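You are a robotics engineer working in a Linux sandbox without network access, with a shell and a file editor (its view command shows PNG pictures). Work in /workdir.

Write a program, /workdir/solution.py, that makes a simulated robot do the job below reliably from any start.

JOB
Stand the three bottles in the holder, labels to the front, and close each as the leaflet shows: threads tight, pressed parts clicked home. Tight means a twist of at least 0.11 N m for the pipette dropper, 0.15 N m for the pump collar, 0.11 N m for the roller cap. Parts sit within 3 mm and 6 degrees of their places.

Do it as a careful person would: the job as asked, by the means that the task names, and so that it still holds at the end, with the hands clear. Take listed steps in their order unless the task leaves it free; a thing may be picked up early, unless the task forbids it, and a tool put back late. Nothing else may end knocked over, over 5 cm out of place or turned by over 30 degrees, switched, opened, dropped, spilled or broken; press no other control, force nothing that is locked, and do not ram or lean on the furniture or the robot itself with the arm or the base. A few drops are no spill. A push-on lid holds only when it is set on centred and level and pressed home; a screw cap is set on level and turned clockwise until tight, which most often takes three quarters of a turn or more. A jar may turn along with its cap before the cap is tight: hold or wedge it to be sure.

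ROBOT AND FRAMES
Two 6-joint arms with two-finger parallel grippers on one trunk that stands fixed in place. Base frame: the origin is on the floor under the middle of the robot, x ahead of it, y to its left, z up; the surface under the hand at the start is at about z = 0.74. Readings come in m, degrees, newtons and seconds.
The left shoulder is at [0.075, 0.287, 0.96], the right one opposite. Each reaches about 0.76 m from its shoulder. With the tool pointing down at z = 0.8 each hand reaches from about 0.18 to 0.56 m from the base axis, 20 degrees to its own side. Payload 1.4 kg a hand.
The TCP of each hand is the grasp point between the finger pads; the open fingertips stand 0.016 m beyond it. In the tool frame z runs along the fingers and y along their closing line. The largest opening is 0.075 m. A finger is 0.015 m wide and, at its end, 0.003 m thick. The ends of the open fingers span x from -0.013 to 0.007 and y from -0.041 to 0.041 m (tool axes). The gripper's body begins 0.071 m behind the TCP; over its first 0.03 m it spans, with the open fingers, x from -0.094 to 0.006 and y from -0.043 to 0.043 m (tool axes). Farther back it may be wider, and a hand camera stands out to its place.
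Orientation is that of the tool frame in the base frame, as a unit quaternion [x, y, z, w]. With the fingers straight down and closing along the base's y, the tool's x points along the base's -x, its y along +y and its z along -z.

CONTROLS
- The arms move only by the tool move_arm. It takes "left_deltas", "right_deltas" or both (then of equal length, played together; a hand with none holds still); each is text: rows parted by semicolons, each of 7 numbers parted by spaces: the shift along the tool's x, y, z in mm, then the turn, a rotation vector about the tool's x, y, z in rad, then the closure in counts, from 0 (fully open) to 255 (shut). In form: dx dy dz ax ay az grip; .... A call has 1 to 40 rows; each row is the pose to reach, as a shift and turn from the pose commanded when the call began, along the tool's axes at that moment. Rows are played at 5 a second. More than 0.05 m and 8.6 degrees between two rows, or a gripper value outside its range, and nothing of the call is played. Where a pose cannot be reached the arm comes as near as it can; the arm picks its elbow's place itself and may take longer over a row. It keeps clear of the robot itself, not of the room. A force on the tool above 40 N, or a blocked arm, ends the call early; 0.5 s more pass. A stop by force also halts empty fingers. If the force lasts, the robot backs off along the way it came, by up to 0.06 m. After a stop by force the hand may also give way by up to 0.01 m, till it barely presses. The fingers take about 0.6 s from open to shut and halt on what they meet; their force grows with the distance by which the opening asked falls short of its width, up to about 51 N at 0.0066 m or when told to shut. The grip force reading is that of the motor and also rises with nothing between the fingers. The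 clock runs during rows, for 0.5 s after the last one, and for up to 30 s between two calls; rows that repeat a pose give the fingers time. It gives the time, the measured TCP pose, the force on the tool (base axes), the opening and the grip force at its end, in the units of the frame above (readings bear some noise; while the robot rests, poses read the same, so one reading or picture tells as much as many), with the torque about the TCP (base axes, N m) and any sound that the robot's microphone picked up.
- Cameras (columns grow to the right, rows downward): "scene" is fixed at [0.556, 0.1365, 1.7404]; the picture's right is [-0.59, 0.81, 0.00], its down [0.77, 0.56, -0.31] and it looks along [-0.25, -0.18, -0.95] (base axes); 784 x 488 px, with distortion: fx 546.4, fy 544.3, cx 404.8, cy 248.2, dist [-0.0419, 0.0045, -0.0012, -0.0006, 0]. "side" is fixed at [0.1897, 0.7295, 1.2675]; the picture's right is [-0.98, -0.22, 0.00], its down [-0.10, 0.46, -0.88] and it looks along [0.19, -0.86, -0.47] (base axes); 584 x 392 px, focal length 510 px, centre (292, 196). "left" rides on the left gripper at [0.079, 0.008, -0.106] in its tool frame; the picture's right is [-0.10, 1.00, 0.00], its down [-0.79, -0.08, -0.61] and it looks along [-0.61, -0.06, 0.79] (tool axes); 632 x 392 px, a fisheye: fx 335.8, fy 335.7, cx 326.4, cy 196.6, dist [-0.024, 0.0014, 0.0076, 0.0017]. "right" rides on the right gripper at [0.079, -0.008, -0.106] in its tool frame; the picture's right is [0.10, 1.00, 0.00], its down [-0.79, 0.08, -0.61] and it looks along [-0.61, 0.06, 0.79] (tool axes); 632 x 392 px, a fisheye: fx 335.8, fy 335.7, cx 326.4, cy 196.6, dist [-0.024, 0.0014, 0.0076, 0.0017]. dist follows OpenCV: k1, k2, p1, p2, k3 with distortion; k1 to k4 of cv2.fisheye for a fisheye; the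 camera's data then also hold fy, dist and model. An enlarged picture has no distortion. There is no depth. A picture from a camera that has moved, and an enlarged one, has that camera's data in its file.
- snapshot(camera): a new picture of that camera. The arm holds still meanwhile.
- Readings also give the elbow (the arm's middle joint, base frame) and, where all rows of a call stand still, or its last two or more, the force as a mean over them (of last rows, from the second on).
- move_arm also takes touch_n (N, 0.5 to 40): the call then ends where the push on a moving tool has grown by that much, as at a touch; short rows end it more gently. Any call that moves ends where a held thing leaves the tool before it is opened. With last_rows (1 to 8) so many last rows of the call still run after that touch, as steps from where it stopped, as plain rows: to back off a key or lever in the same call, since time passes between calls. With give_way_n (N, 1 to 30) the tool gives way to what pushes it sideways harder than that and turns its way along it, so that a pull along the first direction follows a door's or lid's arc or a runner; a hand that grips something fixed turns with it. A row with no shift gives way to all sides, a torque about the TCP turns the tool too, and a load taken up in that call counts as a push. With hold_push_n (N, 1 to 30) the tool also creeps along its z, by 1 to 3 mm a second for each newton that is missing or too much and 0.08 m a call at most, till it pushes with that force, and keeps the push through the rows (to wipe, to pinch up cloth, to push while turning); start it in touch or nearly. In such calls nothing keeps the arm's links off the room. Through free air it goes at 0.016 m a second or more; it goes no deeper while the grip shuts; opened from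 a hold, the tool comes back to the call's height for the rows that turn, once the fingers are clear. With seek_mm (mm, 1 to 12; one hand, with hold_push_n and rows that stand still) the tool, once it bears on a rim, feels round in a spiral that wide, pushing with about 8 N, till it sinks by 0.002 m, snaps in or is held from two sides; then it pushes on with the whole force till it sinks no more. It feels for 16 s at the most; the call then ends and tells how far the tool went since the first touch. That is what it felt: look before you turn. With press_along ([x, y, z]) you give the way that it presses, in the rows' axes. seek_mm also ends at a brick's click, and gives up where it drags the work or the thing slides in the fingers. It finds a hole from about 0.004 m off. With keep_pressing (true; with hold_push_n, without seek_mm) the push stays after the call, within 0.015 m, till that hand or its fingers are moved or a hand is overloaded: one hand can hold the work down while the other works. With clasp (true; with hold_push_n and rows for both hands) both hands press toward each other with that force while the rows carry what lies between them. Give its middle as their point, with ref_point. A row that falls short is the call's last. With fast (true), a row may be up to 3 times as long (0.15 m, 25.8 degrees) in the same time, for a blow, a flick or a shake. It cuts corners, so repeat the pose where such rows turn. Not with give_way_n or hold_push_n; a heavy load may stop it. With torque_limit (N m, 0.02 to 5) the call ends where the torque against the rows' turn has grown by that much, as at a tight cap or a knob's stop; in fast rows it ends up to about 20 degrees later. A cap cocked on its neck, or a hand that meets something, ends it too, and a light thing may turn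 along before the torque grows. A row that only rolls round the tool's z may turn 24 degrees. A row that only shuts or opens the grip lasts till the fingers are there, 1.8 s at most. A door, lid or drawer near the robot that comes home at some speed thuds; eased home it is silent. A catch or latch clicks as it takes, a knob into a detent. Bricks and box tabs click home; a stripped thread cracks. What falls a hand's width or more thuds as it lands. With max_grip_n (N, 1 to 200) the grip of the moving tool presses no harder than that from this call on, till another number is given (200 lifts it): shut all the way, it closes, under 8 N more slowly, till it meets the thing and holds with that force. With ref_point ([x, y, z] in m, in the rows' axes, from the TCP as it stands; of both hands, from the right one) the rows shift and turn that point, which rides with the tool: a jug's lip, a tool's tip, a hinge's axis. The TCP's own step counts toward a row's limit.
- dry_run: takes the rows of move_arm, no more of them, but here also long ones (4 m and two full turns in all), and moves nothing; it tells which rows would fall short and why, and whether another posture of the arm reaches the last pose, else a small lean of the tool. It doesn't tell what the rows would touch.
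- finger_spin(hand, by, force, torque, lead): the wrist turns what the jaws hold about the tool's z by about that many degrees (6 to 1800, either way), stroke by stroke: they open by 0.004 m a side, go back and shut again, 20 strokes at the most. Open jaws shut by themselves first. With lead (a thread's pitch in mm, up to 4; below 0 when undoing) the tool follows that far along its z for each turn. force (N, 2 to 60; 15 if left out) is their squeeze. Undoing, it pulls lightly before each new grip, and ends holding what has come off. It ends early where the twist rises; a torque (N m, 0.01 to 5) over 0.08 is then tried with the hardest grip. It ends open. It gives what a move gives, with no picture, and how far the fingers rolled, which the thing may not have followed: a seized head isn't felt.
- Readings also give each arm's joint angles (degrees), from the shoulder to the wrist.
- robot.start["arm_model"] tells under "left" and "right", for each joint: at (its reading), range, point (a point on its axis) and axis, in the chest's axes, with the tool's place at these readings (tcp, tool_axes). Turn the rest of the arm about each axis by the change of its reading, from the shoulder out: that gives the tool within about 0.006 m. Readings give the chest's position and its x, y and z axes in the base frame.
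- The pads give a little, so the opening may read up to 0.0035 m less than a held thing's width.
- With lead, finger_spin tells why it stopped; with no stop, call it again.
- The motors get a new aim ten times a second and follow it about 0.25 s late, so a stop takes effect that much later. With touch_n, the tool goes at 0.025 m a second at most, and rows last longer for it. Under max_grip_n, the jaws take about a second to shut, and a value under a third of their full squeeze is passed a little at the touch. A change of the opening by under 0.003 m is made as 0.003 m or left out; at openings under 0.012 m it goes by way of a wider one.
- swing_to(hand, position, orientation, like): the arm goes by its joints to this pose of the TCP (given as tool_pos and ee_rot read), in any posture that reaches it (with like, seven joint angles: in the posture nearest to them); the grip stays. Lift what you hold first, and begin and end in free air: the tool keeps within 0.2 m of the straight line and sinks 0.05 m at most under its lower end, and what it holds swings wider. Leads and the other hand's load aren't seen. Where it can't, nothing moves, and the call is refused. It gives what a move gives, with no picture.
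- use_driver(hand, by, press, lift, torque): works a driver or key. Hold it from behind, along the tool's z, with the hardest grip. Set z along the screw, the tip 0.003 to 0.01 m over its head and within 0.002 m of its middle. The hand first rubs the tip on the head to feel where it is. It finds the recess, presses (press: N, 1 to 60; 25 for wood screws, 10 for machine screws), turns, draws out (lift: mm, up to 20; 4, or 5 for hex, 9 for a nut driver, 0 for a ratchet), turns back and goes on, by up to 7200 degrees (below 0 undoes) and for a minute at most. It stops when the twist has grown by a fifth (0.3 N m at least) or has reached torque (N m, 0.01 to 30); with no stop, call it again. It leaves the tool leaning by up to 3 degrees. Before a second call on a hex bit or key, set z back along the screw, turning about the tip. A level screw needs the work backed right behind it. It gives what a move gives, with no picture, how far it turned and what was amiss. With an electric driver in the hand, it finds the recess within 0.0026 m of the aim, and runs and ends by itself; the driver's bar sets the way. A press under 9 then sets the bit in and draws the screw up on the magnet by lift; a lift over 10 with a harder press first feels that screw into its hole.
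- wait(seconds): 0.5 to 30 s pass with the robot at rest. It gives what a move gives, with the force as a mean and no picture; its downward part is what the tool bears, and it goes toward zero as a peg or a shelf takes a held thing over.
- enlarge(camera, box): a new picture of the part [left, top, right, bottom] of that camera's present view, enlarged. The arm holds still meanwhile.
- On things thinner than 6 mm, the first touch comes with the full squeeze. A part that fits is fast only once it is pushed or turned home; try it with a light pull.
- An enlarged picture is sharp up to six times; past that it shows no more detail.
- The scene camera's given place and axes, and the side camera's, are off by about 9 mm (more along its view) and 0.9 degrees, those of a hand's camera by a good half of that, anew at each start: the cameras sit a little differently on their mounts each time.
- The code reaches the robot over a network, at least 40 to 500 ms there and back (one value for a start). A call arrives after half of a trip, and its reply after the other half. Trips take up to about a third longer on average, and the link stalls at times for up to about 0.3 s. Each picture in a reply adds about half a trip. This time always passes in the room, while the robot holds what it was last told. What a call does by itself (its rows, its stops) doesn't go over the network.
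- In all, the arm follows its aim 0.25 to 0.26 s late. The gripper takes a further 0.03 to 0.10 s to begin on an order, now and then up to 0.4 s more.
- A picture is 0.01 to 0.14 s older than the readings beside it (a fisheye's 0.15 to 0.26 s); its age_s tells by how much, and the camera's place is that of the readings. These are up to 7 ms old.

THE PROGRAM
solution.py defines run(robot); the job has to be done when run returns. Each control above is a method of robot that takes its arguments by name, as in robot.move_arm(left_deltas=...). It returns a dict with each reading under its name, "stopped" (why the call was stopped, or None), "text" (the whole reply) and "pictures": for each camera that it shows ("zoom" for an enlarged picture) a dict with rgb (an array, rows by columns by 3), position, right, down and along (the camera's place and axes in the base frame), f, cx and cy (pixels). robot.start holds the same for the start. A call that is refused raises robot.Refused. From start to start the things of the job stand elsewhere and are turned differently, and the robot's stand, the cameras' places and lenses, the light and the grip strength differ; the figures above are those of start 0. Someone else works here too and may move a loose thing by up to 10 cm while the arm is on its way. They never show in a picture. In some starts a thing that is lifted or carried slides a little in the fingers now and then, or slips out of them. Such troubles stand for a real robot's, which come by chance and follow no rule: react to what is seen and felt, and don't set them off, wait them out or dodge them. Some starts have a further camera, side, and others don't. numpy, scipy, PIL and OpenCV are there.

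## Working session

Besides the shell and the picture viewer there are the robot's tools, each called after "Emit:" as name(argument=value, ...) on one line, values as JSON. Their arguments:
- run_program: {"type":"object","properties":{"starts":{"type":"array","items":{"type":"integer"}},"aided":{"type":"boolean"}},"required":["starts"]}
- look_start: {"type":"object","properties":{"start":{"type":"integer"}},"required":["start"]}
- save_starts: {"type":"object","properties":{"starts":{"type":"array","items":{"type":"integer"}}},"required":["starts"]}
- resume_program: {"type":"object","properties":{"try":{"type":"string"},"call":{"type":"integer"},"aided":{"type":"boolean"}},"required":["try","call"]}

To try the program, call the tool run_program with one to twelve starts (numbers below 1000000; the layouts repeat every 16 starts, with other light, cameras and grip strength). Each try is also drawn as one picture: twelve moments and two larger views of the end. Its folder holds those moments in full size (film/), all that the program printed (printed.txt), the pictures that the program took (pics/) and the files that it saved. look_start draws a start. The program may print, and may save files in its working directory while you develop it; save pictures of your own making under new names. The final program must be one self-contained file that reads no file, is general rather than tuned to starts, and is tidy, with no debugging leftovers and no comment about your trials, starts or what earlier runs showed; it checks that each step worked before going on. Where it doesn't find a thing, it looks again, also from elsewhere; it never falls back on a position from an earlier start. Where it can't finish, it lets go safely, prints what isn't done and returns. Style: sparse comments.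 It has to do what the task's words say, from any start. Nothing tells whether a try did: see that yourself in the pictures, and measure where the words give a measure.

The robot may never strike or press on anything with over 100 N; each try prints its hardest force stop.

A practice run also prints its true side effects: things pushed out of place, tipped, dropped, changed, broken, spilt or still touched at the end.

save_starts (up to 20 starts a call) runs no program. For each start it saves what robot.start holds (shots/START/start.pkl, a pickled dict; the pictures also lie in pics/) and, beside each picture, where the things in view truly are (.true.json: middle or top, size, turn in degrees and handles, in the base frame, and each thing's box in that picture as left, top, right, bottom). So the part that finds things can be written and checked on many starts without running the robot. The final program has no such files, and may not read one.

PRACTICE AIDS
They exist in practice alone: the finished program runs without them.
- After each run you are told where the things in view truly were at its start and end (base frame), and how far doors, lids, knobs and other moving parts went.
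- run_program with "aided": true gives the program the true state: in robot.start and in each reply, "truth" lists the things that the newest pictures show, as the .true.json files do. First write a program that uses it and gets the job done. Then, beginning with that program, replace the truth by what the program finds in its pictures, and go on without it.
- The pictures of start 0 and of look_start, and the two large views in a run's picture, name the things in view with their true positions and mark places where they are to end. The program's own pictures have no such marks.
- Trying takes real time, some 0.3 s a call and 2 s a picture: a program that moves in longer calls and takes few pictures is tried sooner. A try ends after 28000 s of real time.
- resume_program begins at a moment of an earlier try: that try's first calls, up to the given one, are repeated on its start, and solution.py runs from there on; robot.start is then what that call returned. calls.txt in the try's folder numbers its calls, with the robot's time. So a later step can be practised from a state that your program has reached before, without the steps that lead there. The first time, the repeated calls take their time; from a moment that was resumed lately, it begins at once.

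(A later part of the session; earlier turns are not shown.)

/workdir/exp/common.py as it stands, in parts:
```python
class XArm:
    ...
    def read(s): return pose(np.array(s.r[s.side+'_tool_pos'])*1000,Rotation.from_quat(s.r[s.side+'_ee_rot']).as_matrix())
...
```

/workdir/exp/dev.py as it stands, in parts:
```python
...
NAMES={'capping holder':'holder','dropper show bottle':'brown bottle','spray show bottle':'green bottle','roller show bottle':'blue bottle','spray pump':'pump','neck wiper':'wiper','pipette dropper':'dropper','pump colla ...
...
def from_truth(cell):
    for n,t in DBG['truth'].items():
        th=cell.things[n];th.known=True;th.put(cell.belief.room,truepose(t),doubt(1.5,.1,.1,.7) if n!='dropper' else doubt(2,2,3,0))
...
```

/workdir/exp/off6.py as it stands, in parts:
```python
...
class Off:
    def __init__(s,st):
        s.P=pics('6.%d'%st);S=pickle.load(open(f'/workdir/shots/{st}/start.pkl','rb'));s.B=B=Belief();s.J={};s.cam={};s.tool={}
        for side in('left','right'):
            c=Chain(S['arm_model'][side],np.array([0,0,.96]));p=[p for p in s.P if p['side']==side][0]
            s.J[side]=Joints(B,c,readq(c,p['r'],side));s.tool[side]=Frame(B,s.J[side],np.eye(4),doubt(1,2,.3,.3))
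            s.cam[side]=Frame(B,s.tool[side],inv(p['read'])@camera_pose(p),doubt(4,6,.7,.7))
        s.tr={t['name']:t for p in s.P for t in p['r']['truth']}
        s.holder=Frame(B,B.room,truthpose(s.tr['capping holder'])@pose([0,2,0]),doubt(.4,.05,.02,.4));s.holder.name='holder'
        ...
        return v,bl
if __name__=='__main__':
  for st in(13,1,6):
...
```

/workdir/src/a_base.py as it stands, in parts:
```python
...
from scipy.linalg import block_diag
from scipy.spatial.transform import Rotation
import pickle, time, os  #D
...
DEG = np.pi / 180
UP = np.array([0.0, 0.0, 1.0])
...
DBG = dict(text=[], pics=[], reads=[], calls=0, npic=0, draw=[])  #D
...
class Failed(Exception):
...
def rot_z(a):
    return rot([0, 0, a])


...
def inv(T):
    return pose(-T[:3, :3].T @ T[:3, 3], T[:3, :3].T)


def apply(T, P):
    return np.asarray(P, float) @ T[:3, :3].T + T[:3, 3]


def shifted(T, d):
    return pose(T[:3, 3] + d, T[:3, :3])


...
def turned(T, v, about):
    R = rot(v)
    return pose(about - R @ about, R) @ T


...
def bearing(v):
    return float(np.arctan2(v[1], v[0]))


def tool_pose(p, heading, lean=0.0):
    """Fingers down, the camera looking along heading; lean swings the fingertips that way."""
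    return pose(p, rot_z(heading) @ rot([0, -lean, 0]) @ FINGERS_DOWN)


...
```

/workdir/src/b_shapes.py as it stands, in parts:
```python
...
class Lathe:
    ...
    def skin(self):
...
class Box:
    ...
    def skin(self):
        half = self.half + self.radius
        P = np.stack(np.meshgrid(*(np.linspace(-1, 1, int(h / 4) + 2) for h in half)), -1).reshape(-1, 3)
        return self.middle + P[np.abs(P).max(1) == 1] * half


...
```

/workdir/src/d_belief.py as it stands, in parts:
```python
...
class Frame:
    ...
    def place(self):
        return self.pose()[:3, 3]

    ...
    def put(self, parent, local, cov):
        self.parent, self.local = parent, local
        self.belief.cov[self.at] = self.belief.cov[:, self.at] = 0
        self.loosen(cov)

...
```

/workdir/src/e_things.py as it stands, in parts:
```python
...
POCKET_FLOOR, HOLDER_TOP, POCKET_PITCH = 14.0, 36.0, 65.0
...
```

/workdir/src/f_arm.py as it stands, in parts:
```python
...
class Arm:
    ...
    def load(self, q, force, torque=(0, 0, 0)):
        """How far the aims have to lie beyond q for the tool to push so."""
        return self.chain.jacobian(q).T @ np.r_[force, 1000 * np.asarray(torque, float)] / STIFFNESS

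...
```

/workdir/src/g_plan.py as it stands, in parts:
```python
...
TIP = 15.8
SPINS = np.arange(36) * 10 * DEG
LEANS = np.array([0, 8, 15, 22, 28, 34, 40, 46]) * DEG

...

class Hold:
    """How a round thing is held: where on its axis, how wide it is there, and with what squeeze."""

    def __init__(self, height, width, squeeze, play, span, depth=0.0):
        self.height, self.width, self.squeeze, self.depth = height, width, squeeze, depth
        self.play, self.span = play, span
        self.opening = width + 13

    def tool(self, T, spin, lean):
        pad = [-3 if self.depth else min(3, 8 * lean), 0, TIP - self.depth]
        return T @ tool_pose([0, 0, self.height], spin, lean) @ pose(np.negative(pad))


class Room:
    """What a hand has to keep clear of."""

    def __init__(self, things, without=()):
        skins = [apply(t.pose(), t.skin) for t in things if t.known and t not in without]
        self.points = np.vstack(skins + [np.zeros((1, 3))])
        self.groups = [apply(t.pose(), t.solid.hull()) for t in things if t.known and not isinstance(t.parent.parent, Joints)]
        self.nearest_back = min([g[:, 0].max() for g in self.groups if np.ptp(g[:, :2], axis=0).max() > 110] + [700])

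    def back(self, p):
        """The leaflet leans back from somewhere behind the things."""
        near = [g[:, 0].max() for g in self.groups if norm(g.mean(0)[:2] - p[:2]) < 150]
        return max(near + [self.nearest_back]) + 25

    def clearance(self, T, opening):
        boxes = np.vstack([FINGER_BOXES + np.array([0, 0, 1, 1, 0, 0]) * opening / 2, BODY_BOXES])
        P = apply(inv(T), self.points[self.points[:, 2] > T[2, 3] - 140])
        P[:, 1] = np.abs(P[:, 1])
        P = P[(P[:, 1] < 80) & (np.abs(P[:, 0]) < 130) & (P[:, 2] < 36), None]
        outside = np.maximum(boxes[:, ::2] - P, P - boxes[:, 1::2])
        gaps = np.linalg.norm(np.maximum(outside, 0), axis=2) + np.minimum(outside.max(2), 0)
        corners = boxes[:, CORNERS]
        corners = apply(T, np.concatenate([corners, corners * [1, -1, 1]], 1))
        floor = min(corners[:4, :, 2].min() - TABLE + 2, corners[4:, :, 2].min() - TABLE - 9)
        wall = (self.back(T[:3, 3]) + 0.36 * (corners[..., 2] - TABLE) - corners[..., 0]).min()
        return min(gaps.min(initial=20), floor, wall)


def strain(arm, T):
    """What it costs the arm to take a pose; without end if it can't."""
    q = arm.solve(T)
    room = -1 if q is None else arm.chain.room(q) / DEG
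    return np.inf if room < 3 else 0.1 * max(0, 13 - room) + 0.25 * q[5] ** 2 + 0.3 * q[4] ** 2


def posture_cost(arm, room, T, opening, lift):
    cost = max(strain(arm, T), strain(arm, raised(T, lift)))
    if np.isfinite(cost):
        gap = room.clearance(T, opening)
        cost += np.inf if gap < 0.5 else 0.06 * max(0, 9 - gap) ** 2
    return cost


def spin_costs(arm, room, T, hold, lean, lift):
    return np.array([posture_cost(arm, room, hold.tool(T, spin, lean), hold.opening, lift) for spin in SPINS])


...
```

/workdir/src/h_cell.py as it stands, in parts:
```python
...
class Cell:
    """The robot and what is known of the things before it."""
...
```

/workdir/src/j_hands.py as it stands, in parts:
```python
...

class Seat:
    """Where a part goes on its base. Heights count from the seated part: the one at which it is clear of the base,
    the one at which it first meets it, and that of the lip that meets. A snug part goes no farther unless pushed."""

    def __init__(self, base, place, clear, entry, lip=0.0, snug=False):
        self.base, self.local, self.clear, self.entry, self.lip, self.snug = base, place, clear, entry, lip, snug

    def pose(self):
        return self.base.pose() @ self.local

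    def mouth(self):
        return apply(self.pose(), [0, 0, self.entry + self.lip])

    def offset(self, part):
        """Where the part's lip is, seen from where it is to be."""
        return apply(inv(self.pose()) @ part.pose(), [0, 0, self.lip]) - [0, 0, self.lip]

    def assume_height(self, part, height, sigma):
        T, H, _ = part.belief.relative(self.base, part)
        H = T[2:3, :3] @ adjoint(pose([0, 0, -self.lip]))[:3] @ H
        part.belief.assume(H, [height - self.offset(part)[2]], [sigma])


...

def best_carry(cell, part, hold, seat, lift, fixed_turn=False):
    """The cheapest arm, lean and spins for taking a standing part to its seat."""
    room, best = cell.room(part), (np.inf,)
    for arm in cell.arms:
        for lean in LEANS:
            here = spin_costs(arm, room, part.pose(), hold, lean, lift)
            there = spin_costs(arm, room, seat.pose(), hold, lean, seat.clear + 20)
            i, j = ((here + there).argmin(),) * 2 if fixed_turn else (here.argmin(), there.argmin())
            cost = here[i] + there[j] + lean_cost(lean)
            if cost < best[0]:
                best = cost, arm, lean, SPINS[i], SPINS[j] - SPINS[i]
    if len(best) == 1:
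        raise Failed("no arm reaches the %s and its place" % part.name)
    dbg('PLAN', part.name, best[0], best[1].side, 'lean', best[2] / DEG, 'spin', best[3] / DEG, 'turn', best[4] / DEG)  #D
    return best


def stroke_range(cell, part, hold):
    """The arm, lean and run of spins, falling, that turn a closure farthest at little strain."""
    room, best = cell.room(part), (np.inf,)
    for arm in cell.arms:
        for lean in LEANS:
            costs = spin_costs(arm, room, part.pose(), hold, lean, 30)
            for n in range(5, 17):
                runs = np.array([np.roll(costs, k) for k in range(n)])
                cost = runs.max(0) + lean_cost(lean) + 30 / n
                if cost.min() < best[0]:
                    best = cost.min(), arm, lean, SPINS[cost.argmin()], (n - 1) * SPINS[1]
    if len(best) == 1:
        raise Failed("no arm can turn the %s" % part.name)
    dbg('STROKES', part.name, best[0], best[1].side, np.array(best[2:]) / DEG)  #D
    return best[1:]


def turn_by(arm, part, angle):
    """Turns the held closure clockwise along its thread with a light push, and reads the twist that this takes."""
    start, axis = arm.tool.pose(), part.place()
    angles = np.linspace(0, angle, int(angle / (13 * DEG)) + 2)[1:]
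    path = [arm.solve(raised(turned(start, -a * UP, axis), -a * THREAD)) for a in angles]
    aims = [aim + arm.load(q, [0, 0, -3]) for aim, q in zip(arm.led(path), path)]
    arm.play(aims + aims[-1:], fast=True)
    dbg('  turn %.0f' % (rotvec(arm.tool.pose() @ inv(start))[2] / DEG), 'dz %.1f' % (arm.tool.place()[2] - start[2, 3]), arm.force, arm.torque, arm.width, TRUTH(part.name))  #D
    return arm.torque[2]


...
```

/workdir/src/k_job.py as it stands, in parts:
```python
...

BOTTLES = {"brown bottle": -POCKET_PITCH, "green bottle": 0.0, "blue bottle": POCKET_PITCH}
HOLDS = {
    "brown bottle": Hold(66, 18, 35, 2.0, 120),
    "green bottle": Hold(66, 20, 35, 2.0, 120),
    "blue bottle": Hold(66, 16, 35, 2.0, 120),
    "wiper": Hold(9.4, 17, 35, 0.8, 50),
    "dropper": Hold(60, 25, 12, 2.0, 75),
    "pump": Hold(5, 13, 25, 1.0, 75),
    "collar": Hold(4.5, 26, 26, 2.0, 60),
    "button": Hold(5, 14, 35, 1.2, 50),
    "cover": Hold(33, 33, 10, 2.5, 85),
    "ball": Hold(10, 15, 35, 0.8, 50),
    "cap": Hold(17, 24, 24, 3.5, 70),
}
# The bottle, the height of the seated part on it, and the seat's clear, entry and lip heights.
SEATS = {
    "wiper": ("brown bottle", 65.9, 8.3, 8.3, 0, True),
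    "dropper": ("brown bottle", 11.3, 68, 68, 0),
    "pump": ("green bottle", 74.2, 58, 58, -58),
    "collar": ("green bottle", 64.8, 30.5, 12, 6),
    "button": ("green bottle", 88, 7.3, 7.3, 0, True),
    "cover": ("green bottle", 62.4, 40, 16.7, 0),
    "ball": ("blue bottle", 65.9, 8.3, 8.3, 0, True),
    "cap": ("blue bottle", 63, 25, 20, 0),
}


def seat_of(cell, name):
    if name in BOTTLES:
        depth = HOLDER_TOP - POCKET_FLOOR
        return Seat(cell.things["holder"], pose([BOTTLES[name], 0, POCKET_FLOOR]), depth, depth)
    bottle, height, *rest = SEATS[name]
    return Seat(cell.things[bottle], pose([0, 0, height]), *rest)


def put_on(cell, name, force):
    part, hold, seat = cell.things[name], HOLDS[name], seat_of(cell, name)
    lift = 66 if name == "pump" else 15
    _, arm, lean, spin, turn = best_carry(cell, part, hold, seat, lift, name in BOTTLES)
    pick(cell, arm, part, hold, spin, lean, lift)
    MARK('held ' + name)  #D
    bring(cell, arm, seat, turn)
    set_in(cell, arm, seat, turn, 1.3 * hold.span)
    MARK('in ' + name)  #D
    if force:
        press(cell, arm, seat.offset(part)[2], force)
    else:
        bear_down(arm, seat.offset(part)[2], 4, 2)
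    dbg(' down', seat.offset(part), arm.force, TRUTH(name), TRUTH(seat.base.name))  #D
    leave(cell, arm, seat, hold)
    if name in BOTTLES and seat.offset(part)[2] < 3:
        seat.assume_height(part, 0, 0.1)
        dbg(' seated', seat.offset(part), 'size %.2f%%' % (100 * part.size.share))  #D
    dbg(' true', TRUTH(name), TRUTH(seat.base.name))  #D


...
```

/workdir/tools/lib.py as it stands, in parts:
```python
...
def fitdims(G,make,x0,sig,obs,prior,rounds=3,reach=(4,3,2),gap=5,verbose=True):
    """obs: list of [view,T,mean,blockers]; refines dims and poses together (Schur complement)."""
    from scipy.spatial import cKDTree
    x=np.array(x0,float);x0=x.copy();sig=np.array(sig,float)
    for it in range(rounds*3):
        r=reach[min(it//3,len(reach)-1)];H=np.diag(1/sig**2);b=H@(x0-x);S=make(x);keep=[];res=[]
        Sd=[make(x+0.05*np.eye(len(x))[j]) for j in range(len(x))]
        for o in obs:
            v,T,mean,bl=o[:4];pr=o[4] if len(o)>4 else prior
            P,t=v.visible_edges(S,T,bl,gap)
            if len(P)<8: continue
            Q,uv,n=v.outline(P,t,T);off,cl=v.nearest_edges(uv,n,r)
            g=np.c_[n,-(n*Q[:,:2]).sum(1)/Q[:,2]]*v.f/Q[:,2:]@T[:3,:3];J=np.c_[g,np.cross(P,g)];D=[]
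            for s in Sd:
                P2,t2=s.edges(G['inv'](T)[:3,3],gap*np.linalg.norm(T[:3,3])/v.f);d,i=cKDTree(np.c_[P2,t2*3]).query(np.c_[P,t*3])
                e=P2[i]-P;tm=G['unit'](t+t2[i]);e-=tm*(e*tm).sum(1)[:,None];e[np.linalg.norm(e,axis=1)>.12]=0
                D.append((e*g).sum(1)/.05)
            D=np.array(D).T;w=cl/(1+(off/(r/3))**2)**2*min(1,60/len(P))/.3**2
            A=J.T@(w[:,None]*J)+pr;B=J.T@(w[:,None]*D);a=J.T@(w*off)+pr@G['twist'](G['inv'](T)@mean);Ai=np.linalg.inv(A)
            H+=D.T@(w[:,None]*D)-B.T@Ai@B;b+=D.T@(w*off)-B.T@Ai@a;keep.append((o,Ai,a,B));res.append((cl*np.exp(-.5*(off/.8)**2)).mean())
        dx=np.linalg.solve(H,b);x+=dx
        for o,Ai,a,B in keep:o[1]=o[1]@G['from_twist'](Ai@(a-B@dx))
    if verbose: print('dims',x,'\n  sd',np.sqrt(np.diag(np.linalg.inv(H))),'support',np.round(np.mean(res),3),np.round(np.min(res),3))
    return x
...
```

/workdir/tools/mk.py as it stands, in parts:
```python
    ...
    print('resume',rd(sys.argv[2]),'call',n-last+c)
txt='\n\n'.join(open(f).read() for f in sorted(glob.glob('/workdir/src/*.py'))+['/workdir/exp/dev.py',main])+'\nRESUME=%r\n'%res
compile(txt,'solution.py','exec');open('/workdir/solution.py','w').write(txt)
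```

View /workdir/v/a.jpg

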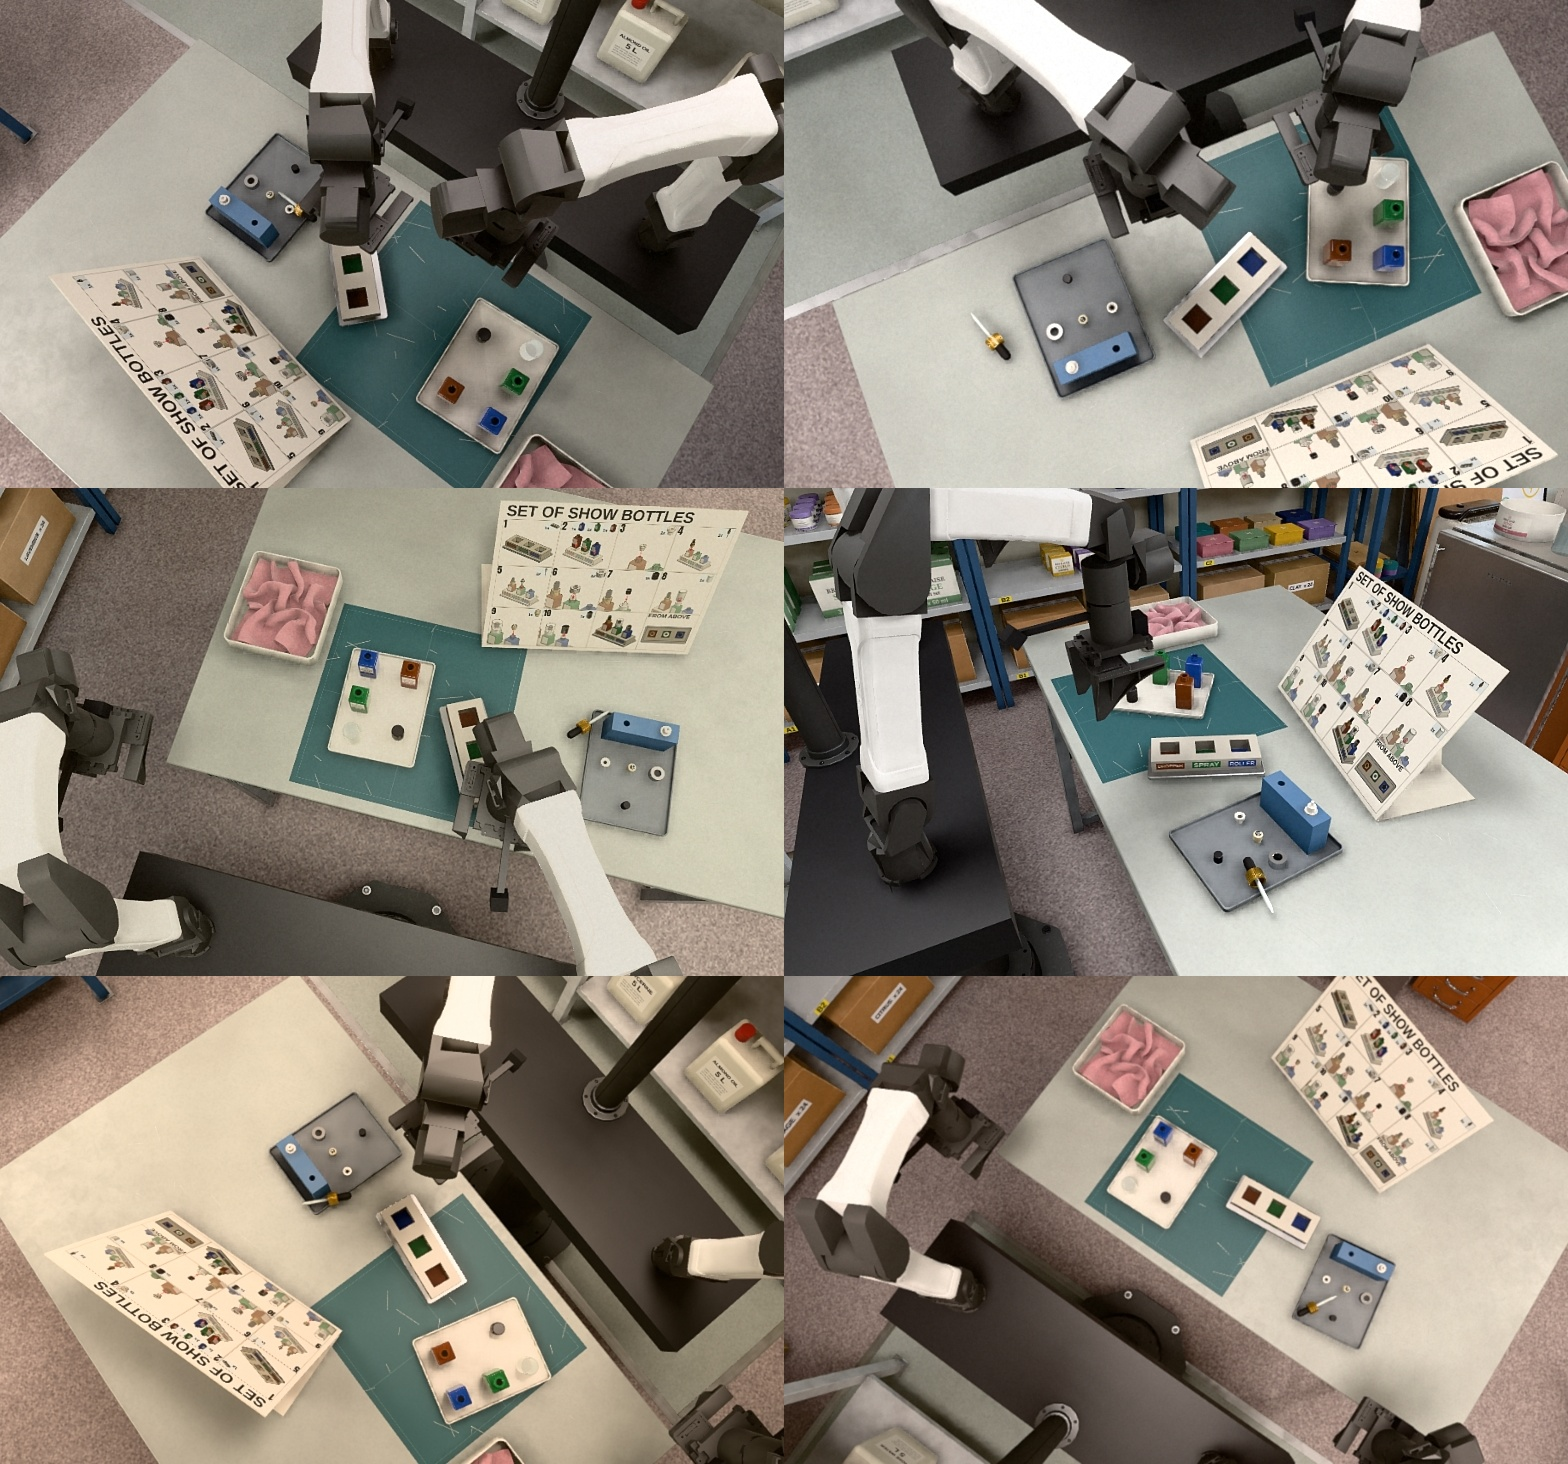

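```bash
cd /workdir && python3 - <<'E'
import sys;sys.path.insert(0,'/workdir')
from tools.ed import *
f='src/g_plan.py'
sub(f,'LEANS = np.array([0, 8, 15, 22, 28, 34, 40, 46]) * DEG','LEANS = np.array([-24, -17, -9, 0, 8, 15, 22, 28, 34, 40, 46]) * DEG')
cut(f,'class Hold:','class Room','''def stands(T):
    return abs(T[2, 2]) > 0.7


class Hold:
    """How a part is held: the fingertips' height on it when it stands, the place on its axis when it lies,
    its width there, the squeeze, the play in height, and the span of a picture that shows it well."""

    def __init__(self, height, waist, width, squeeze, play, span):
        self.height, self.waist, self.width, self.squeeze = height, waist, width, squeeze
        self.play, self.span = play, span
        self.opening = width + 13

    def point(self, T):
        return apply(T, [0, 0, self.height]) if stands(T) else apply(T, [0, 0, self.waist]) - 4 * UP

    def tool(self, T, spin, lean):
        heading = bearing(T[:3, 0] if stands(T) else T[:3, 2]) + spin
        return tool_pose(self.point(T), heading, lean) @ pose([-np.clip(8 * lean, -3, 3), 0, -TIP])


''')
cut(f,'def spin_costs',None,'''def spin_costs(arm, room, T, hold, lean, lift, spins=SPINS):
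    return np.array([posture_cost(arm, room, hold.tool(T, spin, lean), hold.opening, lift) for spin in spins])


def lean_cost(lean):
    return ((lean - 12 * DEG) / (17 * DEG)) ** 2


def turn_costs(arm, room, seat, hold, part_in_tool, turns=SPINS):
    """What it costs to bring a part to its seat, for each turn about its axis. Held from the side, it goes in part way."""
    rise = 0 if stands(part_in_tool) else max(0, seat.entry - 26)
    return np.array([posture_cost(arm, room, seat.pose() @ pose([0, 0, rise], rot_z(turn)) @ inv(part_in_tool),
                                  hold.opening, seat.clear + 22 - rise) for turn in turns])


def plan_carry(cell, part, hold, seat, lift):
    """The arm, spin and lean to take a part with, and where to put it down if it can't go to its seat that way."""
    room, T = cell.room(part), part.pose()
    usable = np.arange(36) if stands(T) else np.array([0, 18])
    ways = [(arm, lean) for arm in cell.arms for lean in LEANS if lean > -0.2 or not stands(T)]
    here, there = np.full((2, len(ways), 36), np.inf)
    for i, (arm, lean) in enumerate(ways):
        here[i, usable] = spin_costs(arm, room, T, hold, lean, lift, SPINS[usable]) + lean_cost(lean) / 2
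        for s in [0] if stands(T) else usable:
            costs = turn_costs(arm, room, seat, hold, inv(hold.tool(T, SPINS[s], lean)) @ T) + lean_cost(lean) / 2
            there[i, usable if stands(T) else s] = costs if seat.keyed else costs.min()
    direct = here + there
    best = (direct.min(), *np.unravel_index(direct.argmin(), direct.shape), None)
    dbg('PLAN direct', part.name, best[0], 'here', here.min(), 'there', there.min())  #D
    others = cKDTree(room.points)
    for spot in [T[:3, 3], *cell.spots] if best[0] > 3 + here.min() + there.min() else ():
        at = hold.point(T)
        placed = T if spot is not None and np.array_equal(spot, T[:3, 3]) else shifted(T, [*(spot - at)[:2], 0])
        turns = [turned(placed, a * UP, hold.point(placed)) for a in SPINS]
        free = [others.query(apply(turn, part.skin[::5]))[0].min() > 9 for turn in turns]
        if not any(free):
            continue
        middle = np.array([spin_costs(arm, room, placed, hold, lean, lift) + lean_cost(lean) / 2
                           if np.isfinite(min(a.min(), b.min())) else np.full(36, np.inf)
                           for (arm, lean), a, b in zip(ways, here, there)])
        for k in np.flatnonzero(free):
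            first, second = (ends + np.roll(middle, -k, 1) for ends in (here, there))
            cost = first.min() + second.min() + 3
            if cost < best[0]:
                best = (cost, *np.unravel_index(first.argmin(), first.shape), turns[k])
    cost, way, s, via = best
    if not np.isfinite(cost):
        raise Failed("no arm can take the %s to its place" % part.name)
    dbg('PLAN', part.name, cost, ways[way][0].side, 'lean', ways[way][1] / DEG, 'spin', SPINS[s] / DEG, 'via', via is not None and via[:3, 3])  #D
    return ways[way][0], SPINS[s], ways[way][1], via


def plan_strokes(cell, part, hold):
    """The arm, the lean, the first spin and the sweep that turn a closure farthest at little strain."""
    room, best = cell.room(part), (np.inf,)
    for arm in cell.arms:
        for lean in LEANS[LEANS >= 0]:
            costs = spin_costs(arm, room, part.pose(), hold, lean, 30)
            for n in range(5, 20):
                cost = np.max([np.roll(costs, k) for k in range(n)], 0) + lean_cost(lean) + 40 / n
                if cost.min() < best[0]:
                    best = cost.min(), arm, lean, SPINS[cost.argmin()], (n - 1) * SPINS[1]
    if len(best) == 1:
        raise Failed("no arm can turn the %s" % part.name)
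    dbg('STROKES', part.name, best[0], best[1].side, np.array(best[2:]) / DEG)  #D
    return best[1:]
''')
sub(f,"        placed = T if spot is not None and np.array_equal(spot, T[:3, 3]) else shifted(T, [*(spot - at)[:2], 0])\n","        placed = shifted(T, [*(spot - hold.point(T))[:2], 0])\n")
sub(f,"        at = hold.point(T)\n","")
sub(f,"for spot in [T[:3, 3], *cell.spots]","for spot in [hold.point(T), *cell.spots]")
sub('src/a_base.py','from scipy.spatial.transform','from scipy.spatial import cKDTree\nfrom scipy.spatial.transform')
f='src/j_hands.py'
cut(f,'def best_carry','def turn_by','')
sub(f,'stroke_range(cell','plan_strokes(cell')
cut(f,'class Seat:','    def pose','''class Seat:
    """Where a part goes on its base. Heights count from the seated part: the one at which it is clear of the base,
    the one at which it first meets it, and that of the lip that meets. A keyed part has to be turned the right way."""

    def __init__(self, base, place, clear, entry, lip=0.0, keyed=False):
        self.base, self.local, self.keyed = base, place, keyed
        self.clear, self.entry, self.lip = clear, entry, lip

''')
f='src/k_job.py'
cut(f,'HOLDS = {','def put_on','''HOLDS = {
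    "brown bottle": Hold(66, 45, 18, 35, 2.0, 120),
    "green bottle": Hold(66, 45, 20, 35, 2.0, 120),
    "blue bottle": Hold(66, 45, 16, 35, 2.0, 120),
    "wiper": Hold(9.4, 11, 17, 35, 0.8, 50),
    "dropper": Hold(58, 62, 25, 24, 2.0, 100),
    "pump": Hold(5, 8, 13, 25, 1.5, 75),
    "collar": Hold(4.5, 8, 26, 26, 1.8, 60),
    "button": Hold(5, 8, 14, 35, 1.5, 50),
    "cover": Hold(33, 35, 33, 30, 3.0, 85),
    "ball": Hold(10, 13, 15, 35, 1.0, 50),
    "cap": Hold(17, 22, 24, 24, 3.5, 70),
}
# The bottle, the height of the seated part on it, and the seat's clear, entry and lip heights.
SEATS = {
    "wiper": ("brown bottle", 66.0, 8.2, 8.2, 0),
    "dropper": ("brown bottle", 11.4, 68, 68, 0),
    "pump": ("green bottle", 74.0, 58, 58, -58),
    "collar": ("green bottle", 65.5, 30, 11, 6),
    "button": ("green bottle", 89.0, 6.2, 6.2, 0),
    "cover": ("green bottle", 62.3, 41, 17.5, 0),
    "ball": ("blue bottle", 66.0, 8.2, 8.2, 0),
    "cap": ("blue bottle", 62.7, 25.5, 18, 0),
}


def seat_of(cell, name):
    if name in BOTTLES:
        depth = HOLDER_TOP - POCKET_FLOOR
        return Seat(cell.things["holder"], pose([BOTTLES[name], 0, POCKET_FLOOR]), depth, depth, keyed=True)
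    bottle, height, *rest = SEATS[name]
    return Seat(cell.things[bottle], pose([0, 0, height]), *rest)


''')
E
cat > exp/planchk.py <<'E'
import sys; sys.path.insert(0,'/workdir')
from tools.lib import *
src('a','b','c','d','e','f','g','h','j','k',g=globals())
import json,time
exec(open('/workdir/exp/dev.py').read().split("SKIP=")[0])
out=[]
def dbg(*a): out.append(' '.join('%.1f'%x if isinstance(x,(float,np.floating)) else str(np.round(x) if isinstance(x,np.ndarray) else x) for x in a))
def fake(st):
    class R: start=pickle.load(open(f'/workdir/shots/{st}/start.pkl','rb'))
    c=Cell(R);DBG['truth']={}
    for s in (st,st+16,st+32):
      for f in glob.glob(f'/workdir/shots/{s}/pics/*.true.json'):
        j=json.load(open(f))
        for t in (j if isinstance(j,list) else j['things']):
            if t['name'] in NAMES: DBG['truth'].setdefault(NAMES[t['name']],t)
    from_truth(c);return c
def spots(c):
    th=c.things;P=np.array([th[n].place() for n in('cap','cover',*BOTTLES) if th[n].known]);m=P.mean(0)
    c.spots=[m,*[(m+p)/2 for p in P],*P]+[apply(th['rack'].pose(),[x,y,0]) for x in(-40,40) for y in(-60,-130)]
if __name__=='__main__':
  for st in map(int,sys.argv[2:]):
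    c=fake(st);th=c.things;spots(c);print('--',st,[n for n in th if not th[n].known])
    for n in('green bottle','brown bottle','blue bottle','wiper','dropper','pump','collar','button','cover','ball','cap'):
        p=th[n];seat=seat_of(c,n)
        if p.known and(sys.argv[1]=='all' or n in sys.argv[1]):
          for flip in range(1+(n=='dropper')):
            t0=time.time();out.clear()
            if flip: p.local=turned(p.local,np.pi*UP,apply(p.local,[0,0,49.5]))
            try: plan_carry(c,p,HOLDS[n],seat,66 if n=='pump' else 15)
            except Failed as e: out.append(str(e))
            print(out[0][12:],'|',out[1].replace('PLAN '+n,''),'(%.0fs)'%(time.time()-t0))
        p.put(seat.base,seat.local,np.zeros((6,6)));p.known=True
        if n in('dropper','collar','cap') and sys.argv[1]=='all': out.clear();plan_strokes(c,p,HOLDS[n]);print(out[0])
E
python3 exp/planchk.py dropper 0 1 2 3 4 5 6 7 > /tmp/o1 & python3 exp/planchk.py dropper 8 9 10 11 12 13 14 15 > /tmp/o2; wait; cat /tmp/o1 /tmp/o2
```

```text
-- 0 []
dropper 2.7 here 0.8 there 0.3 |  2.7 right lean 15.0 spin 180.0 via False (1s)
dropper 1.9 here 0.8 there 0.3 |  1.9 right lean 15.0 spin 180.0 via False (1s)
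-- 1 []
dropper 2.0 here 0.2 there 0.3 |  2.0 right lean 0.0 spin 0.0 via False (1s)
dropper 2.7 here 0.2 there 0.3 |  2.7 right lean 34.0 spin 180.0 via False (1s)
-- 2 []
dropper 1.8 here 0.1 there 0.3 |  1.8 right lean -9.0 spin 0.0 via False (0s)
dropper 1.0 here 0.1 there 0.3 |  1.0 right lean 15.0 spin 180.0 via False (0s)
-- 3 []
dropper inf here inf there 0.8 | no arm can take the dropper to its place (0s)
dropper inf here inf there 0.8 | no arm can take the dropper to its place (0s)
-- 4 []
dropper inf here 0.0 there 0.3 |  4.6 right lean 15.0 spin 0.0 via [ 414. -398.  757.] (3s)
dropper 0.9 here 0.0 there 0.3 |  0.9 right lean 15.0 spin 180.0 via False (0s)
-- 5 []
dropper 5.6 here 4.3 there 0.3 |  5.6 right lean 0.0 spin 0.0 via False (0s)
dropper 2.4 here 1.7 there 0.3 |  2.4 right lean 15.0 spin 180.0 via False (0s)
-- 6 []
dropper 1.1 here 0.1 there 0.8 |  1.1 right lean 15.0 spin 180.0 via False (0s)
dropper inf here 0.1 there 0.8 |  5.4 right lean 15.0 spin 0.0 via [ 396. -264.  756.] (4s)
-- 7 []
dropper 1.8 here 0.1 there 0.7 |  1.8 right lean -9.0 spin 0.0 via False (0s)
dropper inf here inf there 0.7 | no arm can take the dropper to its place (0s)
-- 8 []
dropper inf here inf there 0.8 | no arm can take the dropper to its place (1s)
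dropper inf here inf there 0.8 | no arm can take the dropper to its place (0s)
-- 9 []
dropper 1.9 here 0.3 there 0.5 |  1.9 right lean -9.0 spin 0.0 via False (1s)
dropper 5.8 here 2.1 there 0.5 |  5.8 right lean 34.0 spin 180.0 via False (3s)
-- 10 []
dropper 1.2 here 0.1 there 0.7 |  1.2 right lean 15.0 spin 180.0 via False (0s)
dropper 1.5 here 0.1 there 0.7 |  1.5 right lean 0.0 spin 0.0 via False (0s)
-- 11 []
dropper 0.9 here 0.3 there 0.3 |  0.9 right lean 0.0 spin 0.0 via False (0s)
dropper 2.2 here 0.4 there 0.3 |  2.2 right lean 0.0 spin 0.0 via False (0s)
-- 12 []
dropper inf here inf there 0.9 | no arm can take the dropper to its place (0s)
dropper inf here inf there 0.9 | no arm can take the dropper to its place (0s)
-- 13 []
dropper 1.2 here 0.3 there 0.6 |  1.2 right lean 15.0 spin 180.0 via False (0s)
dropper 1.1 here 0.3 there 0.6 |  1.1 right lean 0.0 spin 0.0 via False (0s)
-- 14 []
dropper inf here 0.2 there 0.5 |  4.2 right lean 15.0 spin 0.0 via [ 352. -247.  753.] (2s)
dropper 2.9 here 0.2 there 0.5 |  2.9 right lean 34.0 spin 180.0 via False (0s)
-- 15 []
dropper inf here 0.9 there 1.4 |  6.1 right lean 8.0 spin 180.0 via [ 455. -219.  772.] (3s)
dropper 2.2 here 0.7 there 1.4 |  2.2 left lean 28.0 spin 180.0 via False (0s)
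```

Emit:
save_starts(starts=[16,17,18,19,20,21,22,23,24,25,26,27,28,29,30,31])

```text
shots/16: start.pkl, pics/000_scene.true.json, pics/000_right.true.json, pics/000_left.true.json, pics/000_side.true.json
shots/17: start.pkl, pics/000_scene.true.json, pics/000_right.true.json, pics/000_left.true.json, pics/000_side.true.json
shots/18: start.pkl, pics/000_scene.true.json, pics/000_right.true.json, pics/000_left.true.json, pics/000_side.true.json
shots/19: start.pkl, pics/000_scene.true.json, pics/000_right.true.json, pics/000_left.true.json, pics/000_side.true.json
shots/20: start.pkl, pics/000_scene.true.json, pics/000_right.true.json, pics/000_left.true.json, pics/000_side.true.json
shots/21: start.pkl, pics/000_scene.true.json, pics/000_right.true.json, pics/000_left.true.json, pics/000_side.true.json
shots/22: start.pkl, pics/000_scene.true.json, pics/000_right.true.json, pics/000_left.true.json, pics/000_side.true.json
shots/23: start.pkl, pics/000_scene.true.json, pics/000_right.true.json, pics/000_left.true.json, pics/000_side.true.json
shots/24: start.pkl, pics/000_scene.true.json, pics/000_right.true.json, pics/000_left.true.json, pics/000_side.true.json
shots/25: start.pkl, pics/000_scene.true.json, pics/000_right.true.json, pics/000_left.true.json, pics/000_side.true.json
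shots/26: start.pkl, pics/000_scene.true.json, pics/000_right.true.json, pics/000_left.true.json, pics/000_side.true.json
shots/27: start.pkl, pics/000_scene.true.json, pics/000_right.true.json, pics/000_left.true.json, pics/000_side.true.json
shots/28: start.pkl, pics/000_scene.true.json, pics/000_right.true.json, pics/000_left.true.json, pics/000_side.true.json
shots/29: start.pkl, pics/000_scene.true.json, pics/000_right.true.json, pics/000_left.true.json, pics/000_side.true.json
shots/30: start.pkl, pics/000_scene.true.json, pics/000_right.true.json, pics/000_left.true.json, pics/000_side.true.json
shots/31: start.pkl, pics/000_scene.true.json, pics/000_right.true.json, pics/000_left.true.json, pics/000_side.true.json
```

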